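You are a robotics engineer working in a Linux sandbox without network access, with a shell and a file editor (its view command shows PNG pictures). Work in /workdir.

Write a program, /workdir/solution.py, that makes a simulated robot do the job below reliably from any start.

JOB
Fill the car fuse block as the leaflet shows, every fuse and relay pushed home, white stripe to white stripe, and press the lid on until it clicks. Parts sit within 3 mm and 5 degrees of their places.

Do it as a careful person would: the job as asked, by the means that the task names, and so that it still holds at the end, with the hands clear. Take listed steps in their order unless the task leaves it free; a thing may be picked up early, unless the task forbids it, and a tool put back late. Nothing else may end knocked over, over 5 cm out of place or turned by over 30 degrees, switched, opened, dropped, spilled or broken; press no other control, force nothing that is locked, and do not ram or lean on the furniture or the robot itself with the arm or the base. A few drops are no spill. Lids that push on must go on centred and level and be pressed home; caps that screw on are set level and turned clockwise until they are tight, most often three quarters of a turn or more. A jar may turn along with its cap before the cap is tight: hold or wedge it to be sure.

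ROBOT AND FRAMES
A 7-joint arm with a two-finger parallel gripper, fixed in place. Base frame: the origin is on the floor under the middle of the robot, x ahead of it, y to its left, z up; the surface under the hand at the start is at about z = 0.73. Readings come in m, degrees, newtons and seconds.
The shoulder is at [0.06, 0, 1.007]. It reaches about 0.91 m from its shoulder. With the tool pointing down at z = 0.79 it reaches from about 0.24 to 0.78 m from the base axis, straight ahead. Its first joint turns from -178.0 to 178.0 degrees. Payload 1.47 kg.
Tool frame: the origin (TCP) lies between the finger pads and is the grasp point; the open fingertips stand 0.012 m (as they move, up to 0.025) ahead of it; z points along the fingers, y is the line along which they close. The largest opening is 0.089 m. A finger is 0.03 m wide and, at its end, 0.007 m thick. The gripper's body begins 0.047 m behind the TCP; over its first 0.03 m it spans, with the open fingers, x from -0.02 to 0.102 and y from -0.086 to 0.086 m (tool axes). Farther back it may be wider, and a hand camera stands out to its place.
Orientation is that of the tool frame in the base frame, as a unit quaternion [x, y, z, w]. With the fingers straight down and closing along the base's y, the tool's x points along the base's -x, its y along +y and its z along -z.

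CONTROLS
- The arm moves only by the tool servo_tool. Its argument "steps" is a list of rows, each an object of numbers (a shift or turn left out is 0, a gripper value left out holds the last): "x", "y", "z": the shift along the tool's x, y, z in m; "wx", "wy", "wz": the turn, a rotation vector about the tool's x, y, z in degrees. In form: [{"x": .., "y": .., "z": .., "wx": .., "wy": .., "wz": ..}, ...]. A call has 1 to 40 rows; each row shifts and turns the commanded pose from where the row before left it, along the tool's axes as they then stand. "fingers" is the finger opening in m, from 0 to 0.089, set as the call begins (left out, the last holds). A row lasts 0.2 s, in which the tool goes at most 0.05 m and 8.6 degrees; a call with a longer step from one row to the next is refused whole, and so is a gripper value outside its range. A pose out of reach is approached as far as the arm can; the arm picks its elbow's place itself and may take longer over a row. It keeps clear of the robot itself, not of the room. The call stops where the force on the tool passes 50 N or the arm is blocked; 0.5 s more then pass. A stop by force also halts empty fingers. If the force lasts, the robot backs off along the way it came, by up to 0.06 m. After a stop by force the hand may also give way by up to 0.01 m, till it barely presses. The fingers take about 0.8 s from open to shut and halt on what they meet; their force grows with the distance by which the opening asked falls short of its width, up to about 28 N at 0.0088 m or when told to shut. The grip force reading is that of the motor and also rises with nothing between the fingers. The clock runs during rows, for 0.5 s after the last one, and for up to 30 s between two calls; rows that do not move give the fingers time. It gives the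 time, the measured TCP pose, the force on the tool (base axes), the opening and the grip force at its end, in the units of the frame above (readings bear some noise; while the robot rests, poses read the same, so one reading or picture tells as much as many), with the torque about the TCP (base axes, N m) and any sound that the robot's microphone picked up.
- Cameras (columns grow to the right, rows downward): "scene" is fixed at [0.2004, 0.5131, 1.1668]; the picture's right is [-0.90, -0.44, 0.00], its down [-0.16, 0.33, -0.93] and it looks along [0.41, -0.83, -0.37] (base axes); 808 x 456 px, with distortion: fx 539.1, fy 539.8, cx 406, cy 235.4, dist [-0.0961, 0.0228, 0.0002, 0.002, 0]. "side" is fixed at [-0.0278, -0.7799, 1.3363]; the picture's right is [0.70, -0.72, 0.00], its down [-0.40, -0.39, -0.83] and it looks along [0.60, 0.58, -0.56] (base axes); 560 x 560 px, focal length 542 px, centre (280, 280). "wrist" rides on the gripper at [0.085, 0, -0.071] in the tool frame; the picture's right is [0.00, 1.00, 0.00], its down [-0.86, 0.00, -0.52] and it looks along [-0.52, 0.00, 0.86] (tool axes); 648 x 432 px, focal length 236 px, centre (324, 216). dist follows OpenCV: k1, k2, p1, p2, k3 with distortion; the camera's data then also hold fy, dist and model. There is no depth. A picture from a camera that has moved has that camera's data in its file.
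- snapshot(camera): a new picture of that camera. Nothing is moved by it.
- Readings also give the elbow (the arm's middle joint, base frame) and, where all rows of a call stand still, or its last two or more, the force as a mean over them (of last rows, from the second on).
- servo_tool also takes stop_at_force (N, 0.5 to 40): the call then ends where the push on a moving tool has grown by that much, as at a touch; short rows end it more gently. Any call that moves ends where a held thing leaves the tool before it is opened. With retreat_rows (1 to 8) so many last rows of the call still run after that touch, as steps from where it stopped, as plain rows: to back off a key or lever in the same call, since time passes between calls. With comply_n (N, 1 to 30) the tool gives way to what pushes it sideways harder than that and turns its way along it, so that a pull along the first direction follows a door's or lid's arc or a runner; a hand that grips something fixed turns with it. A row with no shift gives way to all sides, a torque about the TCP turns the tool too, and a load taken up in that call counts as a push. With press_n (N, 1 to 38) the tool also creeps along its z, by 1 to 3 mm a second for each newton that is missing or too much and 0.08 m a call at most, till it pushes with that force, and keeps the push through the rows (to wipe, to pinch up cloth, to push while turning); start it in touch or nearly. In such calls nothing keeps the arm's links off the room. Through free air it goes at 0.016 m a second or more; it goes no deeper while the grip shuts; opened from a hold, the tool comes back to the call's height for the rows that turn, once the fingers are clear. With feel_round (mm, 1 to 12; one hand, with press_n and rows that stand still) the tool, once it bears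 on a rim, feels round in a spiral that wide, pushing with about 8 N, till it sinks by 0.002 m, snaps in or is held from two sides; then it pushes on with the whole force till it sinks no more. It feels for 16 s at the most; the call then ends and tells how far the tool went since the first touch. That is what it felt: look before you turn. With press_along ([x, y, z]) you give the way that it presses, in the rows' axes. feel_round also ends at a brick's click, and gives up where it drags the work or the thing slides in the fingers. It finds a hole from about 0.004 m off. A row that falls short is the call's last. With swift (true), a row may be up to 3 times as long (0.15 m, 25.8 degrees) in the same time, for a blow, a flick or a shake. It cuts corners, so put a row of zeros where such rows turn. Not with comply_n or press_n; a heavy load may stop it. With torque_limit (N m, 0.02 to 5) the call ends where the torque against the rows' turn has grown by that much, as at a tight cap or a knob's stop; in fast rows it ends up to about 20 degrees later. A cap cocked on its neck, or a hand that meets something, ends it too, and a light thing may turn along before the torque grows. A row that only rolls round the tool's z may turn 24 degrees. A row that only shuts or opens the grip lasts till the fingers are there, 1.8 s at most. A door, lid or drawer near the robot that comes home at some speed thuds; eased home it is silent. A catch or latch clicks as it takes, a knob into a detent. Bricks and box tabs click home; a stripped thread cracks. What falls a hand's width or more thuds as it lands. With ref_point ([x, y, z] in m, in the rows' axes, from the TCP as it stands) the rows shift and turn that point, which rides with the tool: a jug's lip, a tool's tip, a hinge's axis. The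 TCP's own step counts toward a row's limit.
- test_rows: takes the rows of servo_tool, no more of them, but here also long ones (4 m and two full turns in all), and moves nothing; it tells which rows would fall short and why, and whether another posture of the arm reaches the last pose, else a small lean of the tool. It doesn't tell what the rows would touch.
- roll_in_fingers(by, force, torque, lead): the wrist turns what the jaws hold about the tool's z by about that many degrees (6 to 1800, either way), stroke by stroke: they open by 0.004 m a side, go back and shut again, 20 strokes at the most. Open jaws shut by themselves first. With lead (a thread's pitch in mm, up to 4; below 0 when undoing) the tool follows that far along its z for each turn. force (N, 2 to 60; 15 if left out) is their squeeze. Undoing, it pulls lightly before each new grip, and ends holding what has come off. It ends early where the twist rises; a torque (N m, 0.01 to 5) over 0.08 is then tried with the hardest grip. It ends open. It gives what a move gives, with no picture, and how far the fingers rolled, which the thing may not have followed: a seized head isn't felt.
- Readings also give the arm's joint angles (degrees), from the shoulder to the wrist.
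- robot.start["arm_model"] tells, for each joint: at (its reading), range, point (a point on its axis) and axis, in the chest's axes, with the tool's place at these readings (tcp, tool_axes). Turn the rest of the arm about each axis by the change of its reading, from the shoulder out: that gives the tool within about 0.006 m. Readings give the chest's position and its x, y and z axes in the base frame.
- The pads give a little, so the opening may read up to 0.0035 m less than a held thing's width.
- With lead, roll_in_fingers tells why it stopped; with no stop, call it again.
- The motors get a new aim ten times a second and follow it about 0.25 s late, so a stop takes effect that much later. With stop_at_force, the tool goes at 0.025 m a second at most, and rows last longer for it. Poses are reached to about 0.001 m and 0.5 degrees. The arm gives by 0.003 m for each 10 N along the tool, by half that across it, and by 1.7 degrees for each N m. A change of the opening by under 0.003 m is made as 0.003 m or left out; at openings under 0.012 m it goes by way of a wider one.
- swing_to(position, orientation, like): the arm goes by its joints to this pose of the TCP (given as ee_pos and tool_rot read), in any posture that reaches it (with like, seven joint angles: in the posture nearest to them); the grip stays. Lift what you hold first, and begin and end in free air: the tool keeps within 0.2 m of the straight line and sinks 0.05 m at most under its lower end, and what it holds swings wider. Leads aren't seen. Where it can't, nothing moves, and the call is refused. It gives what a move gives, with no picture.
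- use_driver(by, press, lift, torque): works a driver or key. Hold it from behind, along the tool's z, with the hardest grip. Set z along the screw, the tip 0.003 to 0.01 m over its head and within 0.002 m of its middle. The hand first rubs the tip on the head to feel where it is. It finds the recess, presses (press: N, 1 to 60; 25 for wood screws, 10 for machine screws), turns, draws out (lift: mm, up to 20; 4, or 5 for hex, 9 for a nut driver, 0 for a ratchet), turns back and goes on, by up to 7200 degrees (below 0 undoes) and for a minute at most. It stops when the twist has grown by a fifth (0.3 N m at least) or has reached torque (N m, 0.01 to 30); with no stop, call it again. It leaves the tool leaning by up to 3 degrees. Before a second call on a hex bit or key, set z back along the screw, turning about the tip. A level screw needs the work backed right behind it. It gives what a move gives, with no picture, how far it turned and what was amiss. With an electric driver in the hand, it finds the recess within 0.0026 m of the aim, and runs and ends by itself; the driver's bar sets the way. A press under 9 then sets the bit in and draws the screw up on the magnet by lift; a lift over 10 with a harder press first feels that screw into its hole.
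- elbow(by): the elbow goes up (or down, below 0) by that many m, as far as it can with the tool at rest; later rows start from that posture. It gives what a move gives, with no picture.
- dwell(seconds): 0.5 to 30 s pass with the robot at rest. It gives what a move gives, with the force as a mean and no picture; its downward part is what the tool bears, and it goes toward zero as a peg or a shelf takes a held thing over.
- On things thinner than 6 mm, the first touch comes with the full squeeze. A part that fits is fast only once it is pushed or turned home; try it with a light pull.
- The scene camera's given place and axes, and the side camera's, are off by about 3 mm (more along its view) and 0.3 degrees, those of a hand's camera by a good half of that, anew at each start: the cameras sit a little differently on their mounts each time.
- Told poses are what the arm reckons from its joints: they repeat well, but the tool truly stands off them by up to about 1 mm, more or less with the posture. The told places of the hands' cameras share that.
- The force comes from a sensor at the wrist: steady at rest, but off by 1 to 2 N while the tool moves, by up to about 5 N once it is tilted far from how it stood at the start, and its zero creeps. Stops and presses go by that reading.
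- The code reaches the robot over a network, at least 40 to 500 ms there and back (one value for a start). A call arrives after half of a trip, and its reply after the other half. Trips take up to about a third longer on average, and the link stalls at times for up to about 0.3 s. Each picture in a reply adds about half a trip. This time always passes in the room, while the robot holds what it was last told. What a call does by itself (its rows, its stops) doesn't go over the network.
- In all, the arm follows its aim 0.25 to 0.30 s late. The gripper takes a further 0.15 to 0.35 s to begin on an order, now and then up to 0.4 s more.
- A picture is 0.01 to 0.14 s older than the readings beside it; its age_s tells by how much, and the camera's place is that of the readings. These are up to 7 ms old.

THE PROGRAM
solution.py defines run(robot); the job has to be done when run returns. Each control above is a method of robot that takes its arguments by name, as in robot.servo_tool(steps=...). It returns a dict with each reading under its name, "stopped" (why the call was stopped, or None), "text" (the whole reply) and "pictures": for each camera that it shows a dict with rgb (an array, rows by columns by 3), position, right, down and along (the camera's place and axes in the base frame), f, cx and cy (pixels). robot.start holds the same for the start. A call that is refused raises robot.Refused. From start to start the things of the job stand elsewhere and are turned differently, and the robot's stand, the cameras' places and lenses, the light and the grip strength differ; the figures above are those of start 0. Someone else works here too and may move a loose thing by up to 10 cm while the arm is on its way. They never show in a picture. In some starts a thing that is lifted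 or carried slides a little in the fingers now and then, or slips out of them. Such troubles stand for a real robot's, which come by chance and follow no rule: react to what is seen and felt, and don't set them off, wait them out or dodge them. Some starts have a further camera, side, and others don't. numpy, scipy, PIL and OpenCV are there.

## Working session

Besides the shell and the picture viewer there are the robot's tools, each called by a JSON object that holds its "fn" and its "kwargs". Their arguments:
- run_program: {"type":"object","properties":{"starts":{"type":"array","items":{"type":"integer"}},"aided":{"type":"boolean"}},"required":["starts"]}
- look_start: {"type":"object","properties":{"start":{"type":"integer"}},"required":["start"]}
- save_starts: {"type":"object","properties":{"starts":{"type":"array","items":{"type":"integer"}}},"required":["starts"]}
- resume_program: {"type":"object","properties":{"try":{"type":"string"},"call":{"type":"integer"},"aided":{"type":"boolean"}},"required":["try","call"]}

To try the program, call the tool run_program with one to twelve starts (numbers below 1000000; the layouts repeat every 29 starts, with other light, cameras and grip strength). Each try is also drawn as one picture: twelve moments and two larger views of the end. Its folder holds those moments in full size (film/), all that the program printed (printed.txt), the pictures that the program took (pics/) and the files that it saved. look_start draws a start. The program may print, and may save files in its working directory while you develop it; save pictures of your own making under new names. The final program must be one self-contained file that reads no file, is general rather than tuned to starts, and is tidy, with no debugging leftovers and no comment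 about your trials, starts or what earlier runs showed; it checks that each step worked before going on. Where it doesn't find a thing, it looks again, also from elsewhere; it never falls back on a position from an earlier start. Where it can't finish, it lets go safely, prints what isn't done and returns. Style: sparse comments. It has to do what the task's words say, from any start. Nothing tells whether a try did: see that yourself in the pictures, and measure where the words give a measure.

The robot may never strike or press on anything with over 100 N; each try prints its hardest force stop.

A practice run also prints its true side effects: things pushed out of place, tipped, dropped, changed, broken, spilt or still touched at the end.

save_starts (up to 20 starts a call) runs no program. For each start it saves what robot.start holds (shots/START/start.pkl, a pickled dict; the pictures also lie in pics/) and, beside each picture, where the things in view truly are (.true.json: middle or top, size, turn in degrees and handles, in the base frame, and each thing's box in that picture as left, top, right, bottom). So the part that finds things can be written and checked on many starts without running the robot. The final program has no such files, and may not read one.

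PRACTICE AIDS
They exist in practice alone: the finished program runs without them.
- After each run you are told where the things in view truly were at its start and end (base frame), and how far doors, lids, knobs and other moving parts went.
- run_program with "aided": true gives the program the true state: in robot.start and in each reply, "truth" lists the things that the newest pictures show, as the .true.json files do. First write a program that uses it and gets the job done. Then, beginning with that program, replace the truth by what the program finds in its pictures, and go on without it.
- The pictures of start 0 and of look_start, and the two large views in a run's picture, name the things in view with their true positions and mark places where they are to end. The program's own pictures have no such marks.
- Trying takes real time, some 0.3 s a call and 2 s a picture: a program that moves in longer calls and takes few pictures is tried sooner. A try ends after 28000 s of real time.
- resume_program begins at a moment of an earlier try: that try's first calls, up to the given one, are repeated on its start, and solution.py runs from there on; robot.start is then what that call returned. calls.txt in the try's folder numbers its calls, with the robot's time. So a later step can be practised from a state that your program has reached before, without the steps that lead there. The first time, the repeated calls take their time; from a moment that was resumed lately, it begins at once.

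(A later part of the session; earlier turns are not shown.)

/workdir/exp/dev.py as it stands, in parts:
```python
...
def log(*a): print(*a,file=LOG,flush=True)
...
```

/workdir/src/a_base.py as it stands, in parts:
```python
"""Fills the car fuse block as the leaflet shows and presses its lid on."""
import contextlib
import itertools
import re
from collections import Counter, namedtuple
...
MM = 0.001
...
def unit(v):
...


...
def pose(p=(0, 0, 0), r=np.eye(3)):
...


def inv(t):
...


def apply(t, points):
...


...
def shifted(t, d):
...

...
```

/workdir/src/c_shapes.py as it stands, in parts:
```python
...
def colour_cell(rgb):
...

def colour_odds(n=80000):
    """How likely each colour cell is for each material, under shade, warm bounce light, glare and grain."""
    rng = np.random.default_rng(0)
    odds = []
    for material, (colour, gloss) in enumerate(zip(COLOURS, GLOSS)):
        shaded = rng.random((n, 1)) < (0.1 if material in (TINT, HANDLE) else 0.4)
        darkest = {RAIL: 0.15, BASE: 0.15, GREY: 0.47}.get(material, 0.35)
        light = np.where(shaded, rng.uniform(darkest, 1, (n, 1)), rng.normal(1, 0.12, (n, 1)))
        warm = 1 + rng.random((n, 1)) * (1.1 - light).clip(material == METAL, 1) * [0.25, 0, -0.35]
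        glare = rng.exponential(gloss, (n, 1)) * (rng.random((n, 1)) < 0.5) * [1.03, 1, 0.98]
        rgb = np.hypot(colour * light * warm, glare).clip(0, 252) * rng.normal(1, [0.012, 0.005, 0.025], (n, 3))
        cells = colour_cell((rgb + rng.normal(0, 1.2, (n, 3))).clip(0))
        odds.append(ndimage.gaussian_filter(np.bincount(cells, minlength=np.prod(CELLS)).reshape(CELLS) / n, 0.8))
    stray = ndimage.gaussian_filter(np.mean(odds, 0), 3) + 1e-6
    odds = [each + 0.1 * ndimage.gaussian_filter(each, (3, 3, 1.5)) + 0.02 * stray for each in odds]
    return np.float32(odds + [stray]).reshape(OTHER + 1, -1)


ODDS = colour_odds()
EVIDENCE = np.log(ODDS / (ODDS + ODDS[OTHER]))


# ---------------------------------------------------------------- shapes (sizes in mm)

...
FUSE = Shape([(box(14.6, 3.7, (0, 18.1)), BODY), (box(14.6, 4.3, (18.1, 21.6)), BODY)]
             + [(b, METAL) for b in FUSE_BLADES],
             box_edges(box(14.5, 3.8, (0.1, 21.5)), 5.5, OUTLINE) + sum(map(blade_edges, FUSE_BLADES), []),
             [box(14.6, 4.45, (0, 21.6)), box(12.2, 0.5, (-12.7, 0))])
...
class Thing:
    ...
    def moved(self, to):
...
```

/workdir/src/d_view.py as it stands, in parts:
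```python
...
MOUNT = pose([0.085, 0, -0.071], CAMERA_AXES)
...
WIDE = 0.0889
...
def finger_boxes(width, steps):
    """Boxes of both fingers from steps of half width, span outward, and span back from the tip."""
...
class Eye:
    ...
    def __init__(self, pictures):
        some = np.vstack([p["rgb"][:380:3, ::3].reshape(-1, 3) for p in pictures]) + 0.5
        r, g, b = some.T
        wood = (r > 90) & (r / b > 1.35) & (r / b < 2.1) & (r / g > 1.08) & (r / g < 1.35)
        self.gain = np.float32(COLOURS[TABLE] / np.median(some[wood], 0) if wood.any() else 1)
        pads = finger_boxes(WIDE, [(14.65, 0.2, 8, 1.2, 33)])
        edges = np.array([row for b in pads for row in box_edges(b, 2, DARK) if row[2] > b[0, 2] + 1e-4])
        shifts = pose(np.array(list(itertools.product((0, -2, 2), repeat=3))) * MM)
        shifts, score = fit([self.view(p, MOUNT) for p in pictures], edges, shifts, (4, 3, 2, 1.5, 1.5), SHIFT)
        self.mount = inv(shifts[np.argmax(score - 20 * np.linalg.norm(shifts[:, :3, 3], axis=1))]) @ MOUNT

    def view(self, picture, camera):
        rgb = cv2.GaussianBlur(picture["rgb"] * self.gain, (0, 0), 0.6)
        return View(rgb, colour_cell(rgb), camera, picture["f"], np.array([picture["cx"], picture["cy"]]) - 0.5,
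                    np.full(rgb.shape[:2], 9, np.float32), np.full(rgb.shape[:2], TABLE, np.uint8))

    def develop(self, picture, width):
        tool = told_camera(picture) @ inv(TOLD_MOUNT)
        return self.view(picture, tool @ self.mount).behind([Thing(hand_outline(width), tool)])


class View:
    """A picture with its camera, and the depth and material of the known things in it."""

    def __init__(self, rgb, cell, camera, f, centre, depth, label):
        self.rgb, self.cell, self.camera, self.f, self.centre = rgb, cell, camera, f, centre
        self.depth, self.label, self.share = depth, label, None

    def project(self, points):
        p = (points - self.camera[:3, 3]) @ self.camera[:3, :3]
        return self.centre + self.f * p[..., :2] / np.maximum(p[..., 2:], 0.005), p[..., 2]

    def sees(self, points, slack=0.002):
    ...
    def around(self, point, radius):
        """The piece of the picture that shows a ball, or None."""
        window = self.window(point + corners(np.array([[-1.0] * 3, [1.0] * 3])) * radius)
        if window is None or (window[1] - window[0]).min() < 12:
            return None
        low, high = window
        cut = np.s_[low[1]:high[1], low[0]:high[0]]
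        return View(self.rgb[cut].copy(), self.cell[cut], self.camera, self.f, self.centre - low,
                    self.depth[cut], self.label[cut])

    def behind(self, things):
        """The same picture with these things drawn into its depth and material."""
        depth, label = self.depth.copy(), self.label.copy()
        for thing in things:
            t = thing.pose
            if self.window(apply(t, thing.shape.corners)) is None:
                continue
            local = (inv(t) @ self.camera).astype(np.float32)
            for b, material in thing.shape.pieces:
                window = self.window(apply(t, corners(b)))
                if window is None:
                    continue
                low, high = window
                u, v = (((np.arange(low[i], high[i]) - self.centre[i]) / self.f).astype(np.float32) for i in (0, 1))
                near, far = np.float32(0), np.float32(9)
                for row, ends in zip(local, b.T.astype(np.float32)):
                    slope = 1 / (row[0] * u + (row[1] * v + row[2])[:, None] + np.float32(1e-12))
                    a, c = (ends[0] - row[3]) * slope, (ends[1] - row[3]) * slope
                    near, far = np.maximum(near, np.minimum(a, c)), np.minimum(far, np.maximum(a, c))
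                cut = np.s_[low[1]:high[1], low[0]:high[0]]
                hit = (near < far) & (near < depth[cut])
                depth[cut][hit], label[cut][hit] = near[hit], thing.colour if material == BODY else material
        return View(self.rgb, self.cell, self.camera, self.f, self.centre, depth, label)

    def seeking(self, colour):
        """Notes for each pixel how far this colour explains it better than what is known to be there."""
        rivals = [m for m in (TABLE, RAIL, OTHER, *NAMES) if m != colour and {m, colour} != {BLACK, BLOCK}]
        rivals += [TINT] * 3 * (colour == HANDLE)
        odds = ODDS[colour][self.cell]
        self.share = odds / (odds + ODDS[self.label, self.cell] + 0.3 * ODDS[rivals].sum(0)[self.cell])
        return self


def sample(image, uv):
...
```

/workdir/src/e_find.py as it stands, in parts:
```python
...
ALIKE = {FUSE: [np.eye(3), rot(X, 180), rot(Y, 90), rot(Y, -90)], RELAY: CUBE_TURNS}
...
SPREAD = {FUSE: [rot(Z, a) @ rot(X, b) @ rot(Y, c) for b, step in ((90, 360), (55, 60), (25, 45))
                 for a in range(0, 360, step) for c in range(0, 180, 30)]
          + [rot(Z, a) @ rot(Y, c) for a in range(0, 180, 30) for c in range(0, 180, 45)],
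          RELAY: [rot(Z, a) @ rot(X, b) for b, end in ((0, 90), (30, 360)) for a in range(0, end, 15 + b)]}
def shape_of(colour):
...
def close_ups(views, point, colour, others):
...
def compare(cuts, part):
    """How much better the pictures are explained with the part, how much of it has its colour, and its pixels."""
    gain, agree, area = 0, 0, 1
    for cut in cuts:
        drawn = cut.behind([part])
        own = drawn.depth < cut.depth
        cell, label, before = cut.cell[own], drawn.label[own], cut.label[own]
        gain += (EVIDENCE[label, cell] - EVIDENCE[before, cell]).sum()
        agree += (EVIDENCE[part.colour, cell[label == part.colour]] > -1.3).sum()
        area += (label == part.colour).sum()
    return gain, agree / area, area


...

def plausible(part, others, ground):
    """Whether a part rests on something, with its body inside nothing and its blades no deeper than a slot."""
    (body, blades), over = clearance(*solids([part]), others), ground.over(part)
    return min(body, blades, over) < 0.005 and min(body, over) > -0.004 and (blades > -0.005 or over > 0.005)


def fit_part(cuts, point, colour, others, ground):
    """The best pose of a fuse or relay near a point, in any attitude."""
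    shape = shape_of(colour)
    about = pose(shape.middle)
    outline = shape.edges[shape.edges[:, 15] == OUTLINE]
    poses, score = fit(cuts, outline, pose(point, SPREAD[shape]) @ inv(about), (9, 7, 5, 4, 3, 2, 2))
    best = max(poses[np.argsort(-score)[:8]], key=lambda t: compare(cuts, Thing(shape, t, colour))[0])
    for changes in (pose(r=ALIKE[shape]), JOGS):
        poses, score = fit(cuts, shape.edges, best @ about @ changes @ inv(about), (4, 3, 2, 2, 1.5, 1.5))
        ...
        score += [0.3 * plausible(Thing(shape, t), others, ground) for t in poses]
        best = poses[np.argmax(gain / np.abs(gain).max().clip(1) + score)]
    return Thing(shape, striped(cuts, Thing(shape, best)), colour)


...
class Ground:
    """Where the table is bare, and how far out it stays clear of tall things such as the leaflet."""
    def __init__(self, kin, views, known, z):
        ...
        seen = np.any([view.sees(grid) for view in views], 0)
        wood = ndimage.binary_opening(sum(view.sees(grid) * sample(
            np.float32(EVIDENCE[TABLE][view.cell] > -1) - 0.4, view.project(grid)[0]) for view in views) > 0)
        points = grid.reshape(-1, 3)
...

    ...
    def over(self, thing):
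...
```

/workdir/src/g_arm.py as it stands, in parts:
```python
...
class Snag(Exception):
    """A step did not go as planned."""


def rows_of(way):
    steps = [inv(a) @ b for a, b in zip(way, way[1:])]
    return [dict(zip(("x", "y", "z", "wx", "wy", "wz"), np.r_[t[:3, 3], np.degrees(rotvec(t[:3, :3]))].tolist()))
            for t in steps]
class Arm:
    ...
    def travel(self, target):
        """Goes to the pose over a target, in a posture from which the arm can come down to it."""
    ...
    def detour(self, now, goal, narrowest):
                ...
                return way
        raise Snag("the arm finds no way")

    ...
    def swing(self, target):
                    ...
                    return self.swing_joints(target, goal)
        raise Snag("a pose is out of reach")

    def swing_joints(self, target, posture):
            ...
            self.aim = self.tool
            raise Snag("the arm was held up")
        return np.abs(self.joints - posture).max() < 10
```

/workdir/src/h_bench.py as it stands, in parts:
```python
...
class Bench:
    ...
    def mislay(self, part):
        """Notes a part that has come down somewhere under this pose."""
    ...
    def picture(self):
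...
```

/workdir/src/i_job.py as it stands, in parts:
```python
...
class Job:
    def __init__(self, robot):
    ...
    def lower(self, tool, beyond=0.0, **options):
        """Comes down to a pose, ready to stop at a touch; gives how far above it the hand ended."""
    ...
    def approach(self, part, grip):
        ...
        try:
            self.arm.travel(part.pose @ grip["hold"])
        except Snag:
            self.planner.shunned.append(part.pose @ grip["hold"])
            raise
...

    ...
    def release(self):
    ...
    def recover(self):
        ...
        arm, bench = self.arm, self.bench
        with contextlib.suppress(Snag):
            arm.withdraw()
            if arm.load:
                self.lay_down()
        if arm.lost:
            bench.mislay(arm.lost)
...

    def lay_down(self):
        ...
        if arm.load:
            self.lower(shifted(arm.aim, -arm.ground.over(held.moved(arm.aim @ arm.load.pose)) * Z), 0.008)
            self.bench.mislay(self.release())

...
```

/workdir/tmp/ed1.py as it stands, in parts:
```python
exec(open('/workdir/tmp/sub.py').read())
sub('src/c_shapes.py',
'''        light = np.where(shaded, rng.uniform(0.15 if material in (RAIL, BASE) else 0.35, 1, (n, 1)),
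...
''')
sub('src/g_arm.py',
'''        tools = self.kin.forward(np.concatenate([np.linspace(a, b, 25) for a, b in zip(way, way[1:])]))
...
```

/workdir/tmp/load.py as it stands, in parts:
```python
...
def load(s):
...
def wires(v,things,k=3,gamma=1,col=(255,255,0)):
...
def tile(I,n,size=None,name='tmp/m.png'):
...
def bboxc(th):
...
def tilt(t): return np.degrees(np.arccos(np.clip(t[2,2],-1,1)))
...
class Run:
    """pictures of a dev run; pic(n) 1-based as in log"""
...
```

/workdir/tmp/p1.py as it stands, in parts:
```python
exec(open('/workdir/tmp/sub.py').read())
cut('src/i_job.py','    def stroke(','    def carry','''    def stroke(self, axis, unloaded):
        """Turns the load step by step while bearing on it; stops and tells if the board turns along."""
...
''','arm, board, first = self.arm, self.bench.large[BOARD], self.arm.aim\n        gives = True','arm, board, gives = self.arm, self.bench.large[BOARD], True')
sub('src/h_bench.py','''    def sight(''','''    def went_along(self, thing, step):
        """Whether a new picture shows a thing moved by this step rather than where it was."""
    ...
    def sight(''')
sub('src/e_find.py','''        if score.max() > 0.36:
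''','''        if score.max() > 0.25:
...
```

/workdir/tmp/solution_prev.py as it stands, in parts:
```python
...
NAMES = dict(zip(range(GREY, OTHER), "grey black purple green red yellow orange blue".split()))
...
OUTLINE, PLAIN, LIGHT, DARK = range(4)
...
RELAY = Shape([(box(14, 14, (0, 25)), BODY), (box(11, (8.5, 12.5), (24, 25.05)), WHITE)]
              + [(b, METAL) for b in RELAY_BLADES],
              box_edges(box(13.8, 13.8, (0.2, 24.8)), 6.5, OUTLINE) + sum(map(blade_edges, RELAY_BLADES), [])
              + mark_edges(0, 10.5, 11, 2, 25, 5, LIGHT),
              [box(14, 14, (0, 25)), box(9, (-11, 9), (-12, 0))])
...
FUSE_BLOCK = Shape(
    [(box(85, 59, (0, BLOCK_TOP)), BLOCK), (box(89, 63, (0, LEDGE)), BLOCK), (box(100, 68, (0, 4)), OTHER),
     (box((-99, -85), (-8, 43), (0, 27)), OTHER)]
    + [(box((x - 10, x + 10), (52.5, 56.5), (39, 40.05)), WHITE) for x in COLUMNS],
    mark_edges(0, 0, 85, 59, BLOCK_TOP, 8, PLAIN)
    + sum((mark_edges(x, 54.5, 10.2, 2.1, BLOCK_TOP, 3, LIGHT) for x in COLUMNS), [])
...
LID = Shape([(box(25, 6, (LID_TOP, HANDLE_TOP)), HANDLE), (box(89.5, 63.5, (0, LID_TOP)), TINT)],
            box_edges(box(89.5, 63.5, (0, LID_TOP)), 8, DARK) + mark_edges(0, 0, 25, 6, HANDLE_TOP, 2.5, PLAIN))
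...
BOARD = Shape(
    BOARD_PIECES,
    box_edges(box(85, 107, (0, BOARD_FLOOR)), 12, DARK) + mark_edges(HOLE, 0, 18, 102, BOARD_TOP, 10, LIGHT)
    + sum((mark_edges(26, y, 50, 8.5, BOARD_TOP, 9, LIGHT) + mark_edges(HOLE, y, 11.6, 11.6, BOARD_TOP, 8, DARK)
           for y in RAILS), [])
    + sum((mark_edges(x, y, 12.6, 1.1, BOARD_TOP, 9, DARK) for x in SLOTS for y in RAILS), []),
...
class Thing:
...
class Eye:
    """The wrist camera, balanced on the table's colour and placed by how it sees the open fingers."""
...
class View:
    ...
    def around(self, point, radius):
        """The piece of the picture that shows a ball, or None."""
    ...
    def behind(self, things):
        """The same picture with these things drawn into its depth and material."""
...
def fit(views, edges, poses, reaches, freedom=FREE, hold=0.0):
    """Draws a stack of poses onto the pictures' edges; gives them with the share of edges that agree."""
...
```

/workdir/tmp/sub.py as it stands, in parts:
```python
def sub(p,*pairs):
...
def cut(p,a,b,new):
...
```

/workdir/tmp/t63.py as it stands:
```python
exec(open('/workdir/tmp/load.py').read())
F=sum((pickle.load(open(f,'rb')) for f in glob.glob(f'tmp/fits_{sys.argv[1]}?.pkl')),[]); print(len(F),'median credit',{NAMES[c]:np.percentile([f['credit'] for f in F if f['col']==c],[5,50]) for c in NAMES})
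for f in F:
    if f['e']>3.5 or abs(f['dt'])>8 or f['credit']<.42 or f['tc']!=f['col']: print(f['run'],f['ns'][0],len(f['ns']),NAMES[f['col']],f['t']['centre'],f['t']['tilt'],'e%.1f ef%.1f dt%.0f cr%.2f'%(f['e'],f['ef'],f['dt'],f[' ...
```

```bash
cd /workdir && cat > tmp/ed.py <<'E'
exec(open('/workdir/tmp/sub.py').read())
sub('src/a_base.py','import contextlib\n','import contextlib\nimport copy\n')
sub('src/c_shapes.py','def colour_odds(n=80000):','def colour_odds(brightest, n=80000):',
"        rgb = np.hypot(colour * light * warm, glare).clip(0, 252) * rng.normal(1, [0.012, 0.005, 0.025], (n, 3))",
"        rgb = np.hypot(colour * light * warm, glare).clip(0, brightest) * rng.normal(1, [0.012, 0.005, 0.025], (n, 3))",
'''

ODDS = colour_odds()
EVIDENCE = np.log(ODDS / (ODDS + ODDS[OTHER]))
''','')
sub('src/d_view.py',
"        pads = finger_boxes(WIDE, [(14.65","        self.odds = colour_odds(252 * self.gain)\n        self.evidence = np.log(self.odds / (self.odds + self.odds[OTHER]))\n        pads = finger_boxes(WIDE, [(14.65",
"[self.view(p, MOUNT) for p","[View(self, p, MOUNT) for p",
"return self.view(picture, tool @ self.mount)","return View(self, picture, tool @ self.mount)",
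'''        return View(self.rgb[cut].copy(), self.cell[cut], self.camera, self.f, self.centre - low,
                    self.depth[cut], self.label[cut])''',
'''        return self.but(rgb=self.rgb[cut].copy(), cell=self.cell[cut], centre=self.centre - low,
                        depth=self.depth[cut], label=self.label[cut])''',
"return View(self.rgb, self.cell, self.camera, self.f, self.centre, depth, label)","return self.but(depth=depth, label=label)",
'''        odds = ODDS[colour][self.cell]
        self.share = odds / (odds + ODDS[self.label, self.cell] + 0.3 * ODDS[rivals].sum(0)[self.cell])''',
'''        odds = self.eye.odds
        own = odds[colour][self.cell]
        self.share = own / (own + odds[self.label, self.cell] + 0.3 * odds[rivals].sum(0)[self.cell])''')
cut('src/d_view.py','    def view(self, picture, camera):','    def develop','')
cut('src/d_view.py','    def __init__(self, rgb, cell','    def project','''    def __init__(self, eye, picture, camera):
        self.eye, self.camera = eye, camera
        self.f, self.centre = picture["f"], np.array([picture["cx"], picture["cy"]]) - 0.5
        self.rgb = cv2.GaussianBlur(picture["rgb"] * eye.gain, (0, 0), 0.6)
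        self.cell, self.share = colour_cell(self.rgb), None
        self.depth, self.label = np.full(self.cell.shape, 9, np.float32), np.full(self.cell.shape, TABLE, np.uint8)

    def but(self, **changes):
        view = copy.copy(self)
        vars(view).update(changes, share=None)
        return view

''')
sub('src/e_find.py',
'''        gain += (EVIDENCE[label, cell] - EVIDENCE[before, cell]).sum()
        agree += (EVIDENCE[part.colour, cell[label == part.colour]] > -1.3).sum()''',
'''        gain += (cut.eye.evidence[label, cell] - cut.eye.evidence[before, cell]).sum()
        agree += (cut.eye.evidence[part.colour, cell[label == part.colour]] > -1.3).sum()''',
'''        wood = ndimage.binary_opening(sum(view.sees(grid) * sample(
            np.float32(EVIDENCE[TABLE][view.cell] > -1) - 0.4, view.project(grid)[0]) for view in views) > 0)''',
'''        wood = ndimage.binary_opening(sum(view.sees(grid) * sample(
            np.float32(view.eye.evidence[TABLE][view.cell] > -1) - 0.4, view.project(grid)[0]) for view in views) > 0)''',
'''def plausible(part''','''def numbered(views, at):
    """Above zero where the pictures show a fuse's number on its cap, or the bare gap between its blades."""
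    spots = np.array([(x, y, 0) for x in (-7, -6, 6, 7, *range(-3, 4)) for y in range(-2, 3)]) * MM
    score = 0
    for view in views:
        facing = unit(apply(inv(at), view.camera[:3, 3]) - FUSE.middle)[2]
        points = apply(at, spots + FUSE.body[int(facing > 0), 2] * Z)
        if abs(facing) > 0.4 and view.sees(points).all():
            vivid = np.log(np.ptp(sample(view.rgb, view.project(points)[0]), axis=-1) + 10)
            score += (facing - np.copysign(0.4, facing)) * np.tanh(10 * (vivid[:20].mean() - vivid[20:].mean()) + 0.6)
    return np.tanh(score)


def plausible(part''',
'''        best = poses[np.argmax(gain''','''        score += [0.2 * numbered(cuts, t) if shape is FUSE else 0 for t in poses]
        best = poses[np.argmax(gain''')
sub('src/g_arm.py','''    """A step did not go as planned."""
''','''    """A step did not go as planned."""


class NoWay(Snag):
    """The arm cannot get to a pose."""
''','Snag("the arm finds no way")','NoWay("the arm finds no way")','Snag("a pose is out of reach")','NoWay("a pose is out of reach")','Snag("the arm was held up")','NoWay("the arm was held up")')
sub('src/h_bench.py','contextlib.suppress(Snag)','contextlib.suppress(NoWay)')
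sub('src/i_job.py','''        except Snag:
            self.planner.shunned''','''        except NoWay:
            self.planner.shunned''',
'''            with contextlib.suppress(Snag):
                arm.travel(shifted(put.pose''','''            with contextlib.suppress(NoWay):
                arm.travel(shifted(put.pose''',
'''        if arm.load:
            self.lower(shifted(arm.aim, -arm.ground.over(held.moved(arm.aim @ arm.load.pose)) * Z), 0.008)
            self.bench.mislay(self.release())''','''        self.lower(shifted(arm.aim, -arm.ground.over(held.moved(arm.aim @ arm.load.pose)) * Z), 0.008)
        self.bench.mislay(self.release())''')
E
python tmp/ed.py; time (OMP_NUM_THREADS=1 python tmp/t62.py new 0 2 & OMP_NUM_THREADS=1 python tmp/t62.py new 1 2; wait); python tmp/t63.py new
```

```text
696 median credit {'grey': array([0.49, 0.65]), 'black': array([0.27, 0.66]), 'purple': array([0.58, 0.68]), 'green': array([0.57, 0.67]), 'red': array([0.57, 0.67]), 'yellow': array([0.58, 0.68]), 'orange': array([0.54, 0.68]), 'blue': array([0.59, 0.69])}
049_start20 72 3 black [0.508, -0.261, 0.777] 1 e2.1 ef10.8 dt6 cr0.10 
051_start100010 33 3 red [-0.077, 0.74, 0.734] 87 e2.9 ef11.3 dt-36 cr0.49 
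052_start6006 8 6 black [0.482, 0.566, 0.761] 0 e5.8 ef6.1 dt89 cr0.42 
052_start6006 32 3 black [0.225, 0.532, 0.748] 0 e4.0 ef8.2 dt99 cr0.33 
052_start6006 114 3 black [0.601, 0.328, 0.777] 0 e0.9 ef11.1 dt4 cr0.05 
049_start12 8 6 black [0.664, -0.056, 0.753] 90 e7.1 ef6.4 dt19 cr0.27 
049_start25 82 3 orange [0.521, -0.141, 0.775] 1 e5.3 ef15.9 dt15 cr0.54 
051_start700016 52 3 grey [0.599, -0.267, 0.777] 1 e1.1 ef11.2 dt1 cr0.38 
051_start700016 52 3 black [0.64, -0.26, 0.777] 1 e0.8 ef10.8 dt2 cr0.22 
051_start700016 52 3 black [0.681, -0.253, 0.777] 1 e3.0 ef10.9 dt8 cr0.03 
051_start8008 8 6 black [0.336, 0.434, 0.744] 90 e12.0 ef1.5 dt1 cr0.42 
052_start29 103 3 grey [0.581, -0.227, 0.777] 0 e4.8 ef10.7 dt12 cr0.27 
052_start29 103 3 black [0.62, -0.241, 0.777] 0 e1.2 ef11.1 dt1 cr0.34 
052_start29 103 3 black [0.66, -0.255, 0.777] 0 e1.3 ef10.9 dt1 cr0.27 
052_start29 197 3 orange [0.637, 0.012, 0.763] 135 e12.1 ef4.9 dt-76 cr0.36 
052_start35 8 6 grey [0.442, 0.527, 0.761] 0 e11.2 ef0.3 dt179 cr0.49 
real	4m24.734s
user	8m12.622s
sys	0m1.140s
```

```bash
cd /workdir && cat > tmp/t66.py <<'E'
exec(open('/workdir/tmp/load.py').read())
COL={v:k for k,v in NAMES.items()}; g=Ground.__new__(Ground); g.z=.7297
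F=sum((pickle.load(open(f,'rb')) for f in glob.glob(f'tmp/fits_new?.pkl')),[]); I=[]
for run,n0,col in (('052_start35',8,'grey'),('051_start8008',8,'black'),('052_start6006',8,'black'),('049_start12',8,'black'),('051_start100010',33,'red'),('052_start6006',32,'black')):
    f=max((f for f in F if f['run']==run and f['ns'][0]==n0 and NAMES[f['col']]==col),key=lambda f:f['e']); R=Run(run)
    K=[[Thing((FUSE_BLOCK,BOARD,LID)[i],p) for i,p in K] for ns,K,T in pickle.load(open(f'tmp/cases/{run}.pkl','rb')) if ns==f['ns']][0]
    t=f['t']; pt=np.array(t['centre'])+.006*np.cos(np.radians(t['tilt']))*Z; cuts=close_ups([R.view(i) for i in f['ns']],pt,f['col'],K)
    p=fit_part(cuts,pt,f['col'],K,g); I+=[wires(c,[p],3,.7) for c in cuts]
tile(I,6,(210,190))
E
python tmp/t66.py
```

```text
(no output)
```

View /workdir/tmp/m.png

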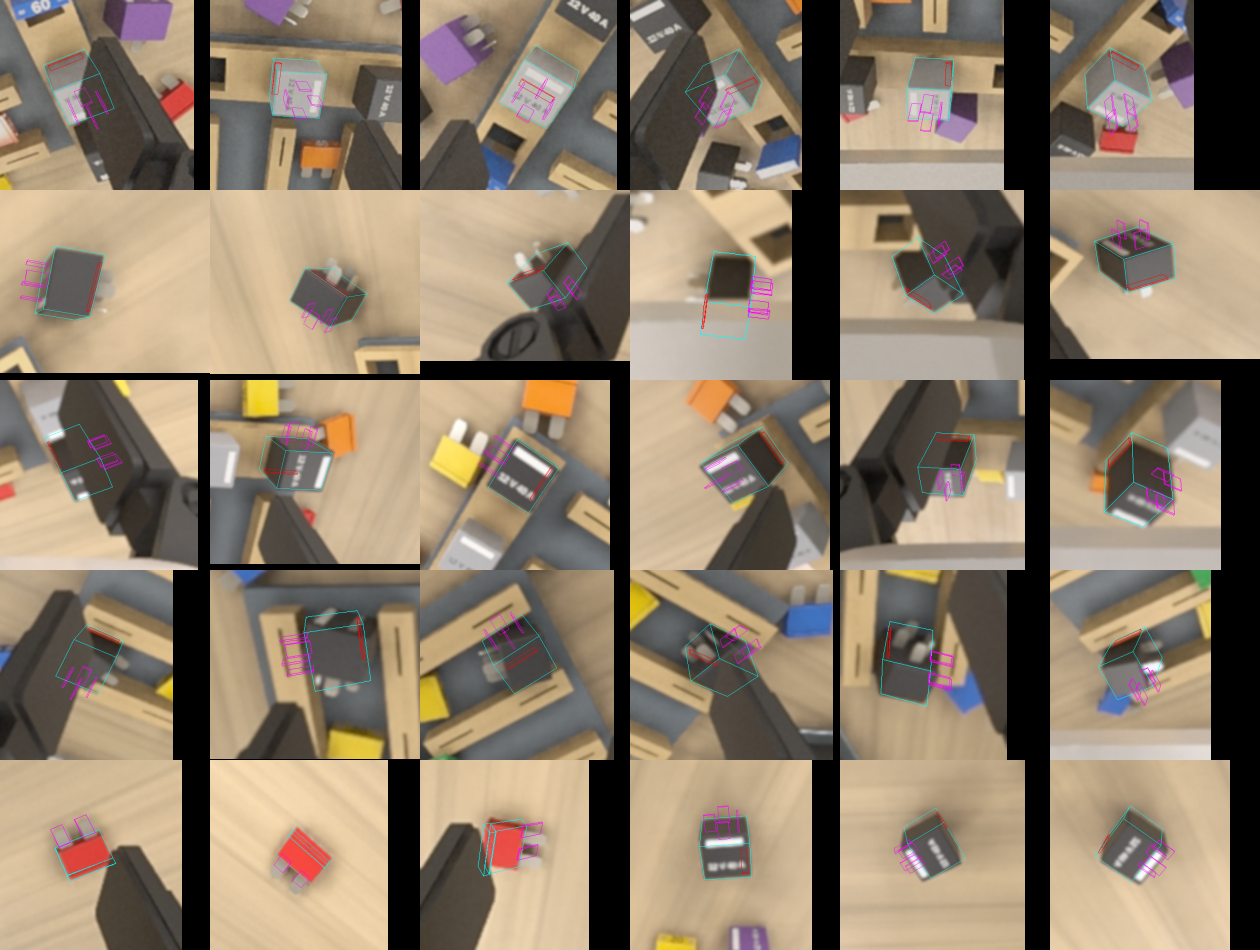

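```bash
cd /workdir && cat >> tmp/t66.py <<'E'
E
cat > tmp/t67.py <<'E'
exec(open('/workdir/tmp/load.py').read())
COL={v:k for k,v in NAMES.items()}; g=Ground.__new__(Ground); g.z=.7297
F=sum((pickle.load(open(f,'rb')) for f in glob.glob(f'tmp/fits_new?.pkl')),[]); I=[]
for run,n0,col in (('052_start35',8,'grey'),('051_start8008',8,'black'),('052_start6006',8,'black'),('049_start12',8,'black'),('052_start6006',32,'black')):
    f=max((f for f in F if f['run']==run and f['ns'][0]==n0 and NAMES[f['col']]==col),key=lambda f:f['e']); R=Run(run)
    K=[[Thing((FUSE_BLOCK,BOARD,LID)[i],p) for i,p in K] for ns,K,T in pickle.load(open(f'tmp/cases/{run}.pkl','rb')) if ns==f['ns']][0]
    t=f['t']; point=np.array(t['centre'])+.006*np.cos(np.radians(t['tilt']))*Z; cuts=close_ups([R.view(i) for i in f['ns']],point,f['col'],K)
    shape=RELAY; colour=f['col']; about=pose(shape.middle); outline = shape.edges[shape.edges[:, 15] == OUTLINE]
    poses, score = fit(cuts, outline, pose(point, SPREAD[shape]) @ inv(about), (9, 7, 5, 4, 3, 2, 2))
    best = max(poses[np.argsort(-score)[:8]], key=lambda t: compare(cuts, Thing(shape, t, colour))[0])
    print(run,n0,col,t['centre'],t['tilt'],'first',Thing(shape,best).middle,best[2,:3],np.sort(score)[-4:])
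    poses, score = fit(cuts, shape.edges, best @ about @ pose(r=ALIKE[shape]) @ inv(about), (4, 3, 2, 2, 1.5, 1.5))
    gain = np.array([compare(cuts, Thing(shape, t, colour))[0] for t in poses]); pl=np.array([plausible(Thing(shape, t), K, g) for t in poses])
    tot=gain/np.abs(gain).max()+score+.3*pl; err=np.array([np.linalg.norm(bboxc(Thing(shape,p))-t['centre'])*1000 for p in poses])
    for i in list(np.argsort(-tot)[:3])+list(np.argsort(err)[:4]): print('   e%.1f t%.0f edge %.2f gain %.0f pl %d tot %.2f'%(err[i],tilt(poses[i]),score[i],gain[i],pl[i],tot[i]))
E
python tmp/t67.py; tmp/G 052_start6006 "MOVE|SNAG|RECOUNT" 170 | head -14
```

```text
052_start35 8 grey [0.442, 0.527, 0.761] 0 first [0.44 0.53 0.77] [ 0.   -0.01  1.  ] [0.51 0.51 0.51 0.51]
   e11.2 t179 edge 0.37 gain 31125 pl 1 tot 1.66
   e11.2 t179 edge 0.37 gain 31124 pl 1 tot 1.66
   e11.2 t179 edge 0.37 gain 31083 pl 1 tot 1.66
   e0.2 t0 edge 0.35 gain 31348 pl 1 tot 1.65
   e0.3 t1 edge 0.32 gain 31298 pl 1 tot 1.62
   e0.3 t0 edge 0.31 gain 31266 pl 1 tot 1.61
   e0.3 t1 edge 0.30 gain 31272 pl 1 tot 1.60
051_start8008 8 black [0.336, 0.434, 0.744] 90 first [0.34 0.43 0.74] [0.11 0.43 0.9 ] [0.19 0.2  0.2  0.22]
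   e10.3 t88 edge 0.12 gain 19675 pl 1 tot 1.34
   e1.0 t93 edge 0.14 gain 21503 pl 0 tot 1.14
   e0.8 t94 edge 0.13 gain 21215 pl 0 tot 1.12
   e0.8 t94 edge 0.13 gain 21215 pl 0 tot 1.12
   e0.8 t93 edge 0.14 gain 20295 pl 0 tot 1.08
   e1.0 t93 edge 0.14 gain 21503 pl 0 tot 1.14
   e1.3 t95 edge 0.14 gain 20334 pl 0 tot 1.08
052_start6006 8 black [0.482, 0.566, 0.761] 0 first [0.48 0.57 0.77] [-0.04  0.02  1.  ] [0.22 0.22 0.22 0.22]
   e7.9 t96 edge 0.17 gain 13726 pl 1 tot 1.47
   e4.9 t90 edge 0.18 gain 13496 pl 1 tot 1.47
   e1.3 t3 edge 0.19 gain 13403 pl 1 tot 1.47
   e1.3 t3 edge 0.19 gain 13403 pl 1 tot 1.47
   e1.6 t3 edge 0.16 gain 11355 pl 1 tot 1.29
   e2.4 t2 edge 0.15 gain 10294 pl 1 tot 1.20
   e2.4 t3 edge 0.16 gain 10981 pl 1 tot 1.26
049_start12 8 black [0.664, -0.056, 0.753] 90 first [ 0.66 -0.06  0.75] [0.11 0.52 0.85] [0.18 0.18 0.18 0.18]
   e7.8 t124 edge 0.13 gain 4603 pl 1 tot 1.40
   e7.8 t125 edge 0.12 gain 4369 pl 1 tot 1.35
   e7.9 t122 edge 0.12 gain 4257 pl 1 tot 1.32
   e1.4 t79 edge 0.15 gain 4707 pl 0 tot 1.14
   e1.7 t80 edge 0.13 gain 4529 pl 0 tot 1.09
   e2.0 t82 edge 0.17 gain 4379 pl 0 tot 1.09
   e2.1 t80 edge 0.14 gain 4704 pl 0 tot 1.14
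052_start6006 32 black [0.225, 0.532, 0.748] 0 first [0.23 0.53 0.75] [-0.3   0.01  0.95] [0.26 0.26 0.26 0.27]
   e5.5 t104 edge 0.18 gain 8899 pl 1 tot 1.48
   e6.2 t107 edge 0.18 gain 8841 pl 1 tot 1.48
   e5.6 t105 edge 0.18 gain 8638 pl 1 tot 1.46
   e3.2 t19 edge 0.17 gain 5951 pl 0 tot 0.84
   e3.3 t18 edge 0.16 gain 5518 pl 0 tot 0.78
   e3.4 t18 edge 0.17 gain 7084 pl 0 tot 0.96
   e3.9 t16 edge 0.17 gain 5926 pl 0 tot 0.84
30:MOVE seat 0.11 <grey [441.9 526.5 760. ] t0 y-45> lean 0,0 w28 g0.06 -> [600.7 243.3 770. ]
73:MOVE stand 1.52 <black [417.7 429.6 752.2] t90 y-168> lean -30,60 w28 g0.27 -> [223.9 535.5 741.2]
116:SNAG the part was wedged
122:SNAG a pose is out of reach
126:SNAG a pose is out of reach
139:RECOUNT [422.3 425.6 756.6] old [<green [451.7 467.7 742. ] t87 y-136>] new [<green [451.8 467.3 742. ] t87 y-136>, <black [414.9 425.9 752.2] t90 y-166>] missing []
140:MOVE stand 1.82 <black [414.9 425.9 752.2] t90 y-166> lean -30,60 w28 g0.27 -> [223.9 535.5 741.2]
162:MOVE seat 0.10 <black [223.9 535.5 748. ] t0 y73> lean 0,0 w28 g0.06 -> [601.2 285.3 770. ]
167:SNAG things have moved
175:RECOUNT [223.9 535.5 753.7] old [<black [223.9 535.5 748. ] t0 y73>] new [] missing ['black']
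193:RECOUNT [231.4 528.4 734.2] old [] new [<black [226. 534.4 747.9] t10 y72>] missing []
194:MOVE seat 0.41 <black [226. 534.4 747.9] t10 y72> lean 10,0 w28 g0.06 -> [601.2 285.3 770. ]
233:MOVE stand 1.24 <purple [323.4 508.9 743.2] t90 y-38> lean -40,50 w28 g0.09 -> [245.8 538.9 741.2]
250:MOVE seat 0.11 <purple [245.8 538.9 748. ] t0 y71> lean 0,0 w28 g0.06 -> [602. 369.3 770. ]
```

```bash
cd /workdir && cat > tmp/t68.py <<'E'
# cache of cuts for all cases
exec(open('/workdir/tmp/load.py').read())
F=sum((pickle.load(open(f,'rb')) for f in glob.glob(f'tmp/fits_new?.pkl')),[]); PX={c:[] for c in NAMES}; SH={c:[] for c in NAMES}; last=None
for f in F:
    t=f['t']
    if f['col']>PURPLE or min(f['e'],f['ef'])>8 or t['centre'][2]>.775: continue
    if f['run']!=last: R=Run(f['run']); last=f['run']; C=pickle.load(open(f'tmp/cases/{last}.pkl','rb'))
    K=[[Thing((FUSE_BLOCK,BOARD,LID)[i],p) for i,p in K] for ns,K,T in C if ns==f['ns']][0]
    p=Thing(RELAY,f['pose'],f['col']); s=[]
    for c in close_ups([R.view(i) for i in f['ns']],p.middle,f['col'],K):
        d=c.behind([p]); m=ndimage.binary_erosion((d.label==f['col'])&(d.depth<c.depth),iterations=2); PX[f['col']].append(c.rgb[m]); s.append(c.share[m])
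    SH[f['col']].append(np.concatenate(s).mean())
pickle.dump(PX,open('tmp/px.pkl','wb'))
bins=[0,15,25,35,45,55,65,75,85,100,120,150,180,300]; print(bins)
for c in (GREY,BLACK,PURPLE):
    P=np.vstack(PX[c]); print(NAMES[c],len(SH[c]),np.histogram(P[:,1],bins)[0]/len(P),'share',np.percentile(SH[c],[0,10,50,90]))
    if c!=PURPLE:
      for lo,hi in((20,40),(40,60),(60,80),(80,100),(100,130)):
        Q=P[(P[:,1]>lo)&(P[:,1]<hi)]; print('   ',lo,'r/g',np.percentile(Q[:,0]/Q[:,1],[10,50,90]),'b/g',np.percentile(Q[:,2]/Q[:,1],[10,50,90]))
E
python tmp/t68.py
```

```text
[0, 15, 25, 35, 45, 55, 65, 75, 85, 100, 120, 150, 180, 300]
grey 39 [0.   0.   0.   0.01 0.02 0.03 0.04 0.05 0.09 0.09 0.15 0.48 0.05] share [0.82 0.86 0.92 0.96]
    20 r/g [1.09 1.14 1.22] b/g [0.75 0.84 0.91]
    40 r/g [1.06 1.12 1.17] b/g [0.82 0.87 0.95]
    60 r/g [1.05 1.09 1.14] b/g [0.85 0.91 0.96]
    80 r/g [1.04 1.07 1.11] b/g [0.89 0.93 0.97]
    100 r/g [1.03 1.06 1.09] b/g [0.9  0.94 0.98]
black 89 [0.01 0.07 0.14 0.17 0.28 0.14 0.08 0.05 0.04 0.01 0.01 0.01 0.  ] share [0.52 0.62 0.78 0.87]
    20 r/g [1.07 1.18 1.27] b/g [0.7  0.8  0.93]
    40 r/g [1.02 1.05 1.16] b/g [0.83 0.97 0.99]
    60 r/g [1.02 1.04 1.12] b/g [0.87 0.97 0.99]
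    80 r/g [1.02 1.04 1.07] b/g [0.93 0.98 1.  ]
    100 r/g [1.02 1.04 1.07] b/g [0.93 0.97 0.99]
purple 40 [0.   0.02 0.07 0.11 0.1  0.13 0.23 0.16 0.1  0.04 0.02 0.01 0.  ] share [0.9  0.96 0.98 0.99]
```

```bash
cd /workdir && cat > tmp/t69.py <<'E'
# cache of cuts for all unseated cases, neighbours drawn
exec(open('/workdir/tmp/load.py').read())
F=sum((pickle.load(open(f,'rb')) for f in sorted(glob.glob(f'tmp/fits_new?.pkl'))),[]); last=None; out=[]; ns0=None
for f in F:
    t=f['t']
    if f['run']!=last: R=Run(f['run']); last=f['run']; C=pickle.load(open(f'tmp/cases/{last}.pkl','rb')); ns0=None
    K=[K for ns,K,T in C if ns==f['ns']][0]
    if t['tilt']<4 and .773<t['centre'][2]<.779: continue
    if ns0!=f['ns']: ns0=f['ns']; V=[R.view(i) for i in ns0]
    pt=np.array(t['centre'])+.006*np.cos(np.radians(t['tilt']))*Z
    if min(f['e'],f['ef'])<3: pt=apply(f['pose'],shape_of(f['col']).middle)
    cuts=[c for v in V if (c:=v.around(pt,.045))]
    out.append(dict(run=last,n=ns0[0],t=t,col=f['col'],K=K,pt=pt,gain=R.eye.gain,cuts=[{k:(v.copy() if hasattr(v,'copy') else v) for k,v in vars(c).items() if k!='eye'} for c in cuts]))
pickle.dump(out,open('tmp/cuts.pkl','wb')); print(len(out))
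E
python tmp/t69.py; ls -la tmp/cuts.pkl
cat > tmp/cases.py <<'E'
exec(open('/workdir/tmp/load.py').read())
g=Ground.__new__(Ground); g.z=.7297; _E={}
def cases(keep=lambda f:True,k=0,n=1):
    C=[f for f in pickle.load(open('/workdir/tmp/cuts.pkl','rb')) if keep(f)]; runs=sorted({f['run'] for f in C})[k::n]
    for f in C:
        if f['run'] not in runs: continue
        if f['run'] not in _E:
            _E.clear(); e=_E[f['run']]=Eye.__new__(Eye); e.odds=colour_odds(252*f['gain']); e.evidence=np.log(e.odds/(e.odds+e.odds[OTHER]))
        V=[]
        for c in f['cuts']: v=View.__new__(View); vars(v).update(c,eye=_E[f['run']]); V.append(v)
        yield f,V,[Thing((FUSE_BLOCK,BOARD,LID)[i],p) for i,p in f['K']]
E
cat > tmp/t70.py <<'E'
exec(open('/workdir/tmp/cases.py').read())
I=[]
for f,V,K in cases(lambda f:(f['run'],f['n'],f['t']['centre']) in (('051_start8008',8,[0.336, 0.434, 0.744]),('052_start6006',32,[0.225, 0.532, 0.748]))):
    cuts=close_ups(V,f['pt'],f['col'],K)[:3]
    I+=[wires(c,[],4) for c in cuts]+[cv2.resize(np.uint8(np.dstack([c.share*255]*3)),None,fx=4,fy=4,interpolation=0) for c in cuts]
    c=cuts[0]; h=c.rgb.shape[0]//2; print(c.rgb[h,:,1].astype(int)); print((c.share[h]*10).astype(int))
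tile(I,6,(210,190))
E
python tmp/t70.py
```

```text
-rw-r--r-- 1 agent agent 1672161357 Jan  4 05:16 tmp/cuts.pklbash:  7466 Killed                     python tmp/t69.py
Traceback (most recent call last):
  File "/workdir/tmp/t70.py", line 3, in <module>
    for f,V,K in cases(lambda f:(f['run'],f['n'],f['t']['centre']) in (('051_start8008',8,[0.336, 0.434, 0.744]),('052_start6006',32,[0.225, 0.532, 0.748]))):
                 ~~~~~^^^^^^^^^^^^^^^^^^^^^^^^^^^^^^^^^^^^^^^^^^^^^^^^^^^^^^^^^^^^^^^^^^^^^^^^^^^^^^^^^^^^^^^^^^^^^^^^^^^^^^^^^^^^^^^^^^^^^^^^^^^^^^^^^^^^^^^
  File "<string>", line 4, in cases
EOFError: Ran out of input
```

View /workdir/tmp/m.png

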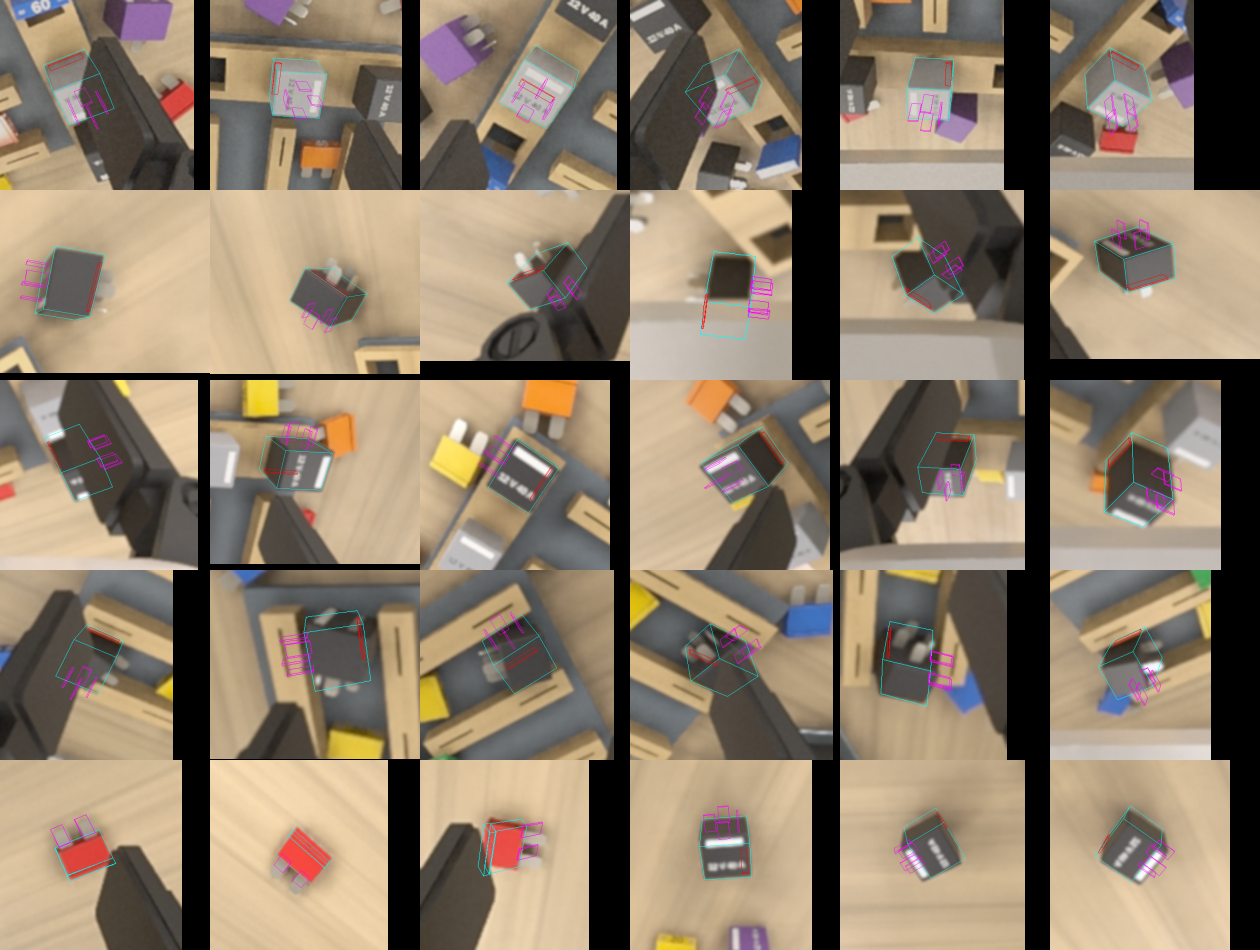

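```bash
cd /workdir && rm tmp/cuts.pkl && cat > tmp/t69.py <<'E'
exec(open('/workdir/tmp/load.py').read())
F=sum((pickle.load(open(f,'rb')) for f in sorted(glob.glob(f'tmp/fits_new?.pkl'))),[]); out=[]
for f in F:
    t=f['t']; K=[K for ns,K,T in pickle.load(open(f'tmp/cases/{f["run"]}.pkl','rb')) if ns==f['ns']][0]
    if t['tilt']<4 and .773<t['centre'][2]<.779: continue
    pt=np.array(t['centre'])+.006*np.cos(np.radians(t['tilt']))*Z
    if min(f['e'],f['ef'])<3: pt=apply(f['pose'],shape_of(f['col']).middle)
    out.append(dict(run=f['run'],n=f['ns'][0],ns=f['ns'],t=t,col=f['col'],K=K,pt=pt))
pickle.dump(out,open('tmp/cuts.pkl','wb')); print(len(out))
E
python tmp/t69.py
cat > tmp/cases.py <<'E'
exec(open('/workdir/tmp/load.py').read())
g=Ground.__new__(Ground); g.z=.7297
def cases(keep=lambda f:True,k=0,n=1):
    C=[f for f in pickle.load(open('/workdir/tmp/cuts.pkl','rb')) if keep(f)]; runs=sorted({f['run'] for f in C})[k::n]; last=ns=None
    for f in C:
        if f['run'] not in runs: continue
        if f['run']!=last: last=f['run']; R=Run(last); ns=None
        if f['ns']!=ns: ns=f['ns']; V=[R.view(i) for i in ns]
        yield f,V,[Thing((FUSE_BLOCK,BOARD,LID)[i],p) for i,p in f['K']]
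E
python tmp/t70.py
```

```text
663
[165 164 164 163 162 161 160 161 160 159 156 153 150 147 144 141 139 137 136 135 135 135 135 135 135 135 135 134 132 130 127 125 122 120 117 113 109 105 102  99  96  90  81  71  67  67  67  61  52  50  55  58  59  58
  58  58  59  60  59  59  59  60  59  58  58  58  59  59  59  59  59  58  57  58  59  59  59  59  58  58  58  58  59  59  59  59  60  69  85 100 107 110 112 113 115 119 123 128 133 141 152 159 162 162 163 165 167 168
 169 171 174 177 179 180 181 183 184 186 188 188 187 187 188 189 186 185 185 185 185 185 183 181 180 180 180 180 180 182 183 184 184 183 182 181 180 177 176 175 175 174 174 174 175 175 175 175 175 176 177 177 177 178
 177 177 176 175]
[0 0 0 0 0 0 0 0 0 0 0 0 0 0 0 0 0 0 0 0 0 0 0 0 0 0 0 0 0 0 0 0 0 0 0 0 0 0 0 0 0 0 0 0 0 0 0 0 6 9 9 9 9 9 9 9 9 9 9 9 9 9 9 9 9 9 9 9 9 9 9 9 9 9 9 9 9 9 9 9 9 9 9 9 9 9 9 8 1 0 0 0 0 0 0 0 0 0 0 0 0 0 0 0 0 0 0 0 0
 0 0 0 0 0 0 0 0 0 0 0 0 0 0 0 0 0 0 0 0 0 0 0 0 0 0 0 0 0 0 0 0 0 0 0 0 0 0 0 0 0 0 0 0 0 0 0 0 0 0 0 0 0 0 0 0 0]
[158 158 159 159 161 162 162 163 164 165 165 166 166 167 168 168 167 167 166 165 162 159 155 153 151 150 151 151 150 148 146 144 144 144 143 141 139 138 137 136 135 133 130 129 128 127 124 123 122 122 122 120 108  81
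  56  47  47  48  48  49  49  50  49  48  49  49  50  49  49  50  49  49  50  50  50  51  51  51  52  52  52  52  53  53  53  52  52  53  59  80 107 122 126 127 126 126 127 129 131 134 134 133 134 136 136 138 141 143
 145 147 149 150 151 152 153 153 154 156 157 158 159 159 160 161 160 159 159 160 160 160 160 161 162 162 163 164]
[0 0 0 0 0 0 0 0 0 0 0 0 0 0 0 0 0 0 0 0 0 0 0 0 0 0 0 0 0 0 0 0 0 0 0 0 0 0 0 0 0 0 0 0 0 0 0 0 0 0 0 0 0 0 1 9 9 9 9 9 9 9 9 9 9 9 9 9 9 9 9 9 9 9 9 9 9 9 9 9 9 9 9 9 9 9 9 9 4 0 0 0 0 0 0 0 0 0 0 0 0 0 0 0 0 0 0 0 0
 0 0 0 0 0 0 0 0 0 0 0 0 0 0 0 0 0 0 0 0 0 0 0 0 0 0 0]
```

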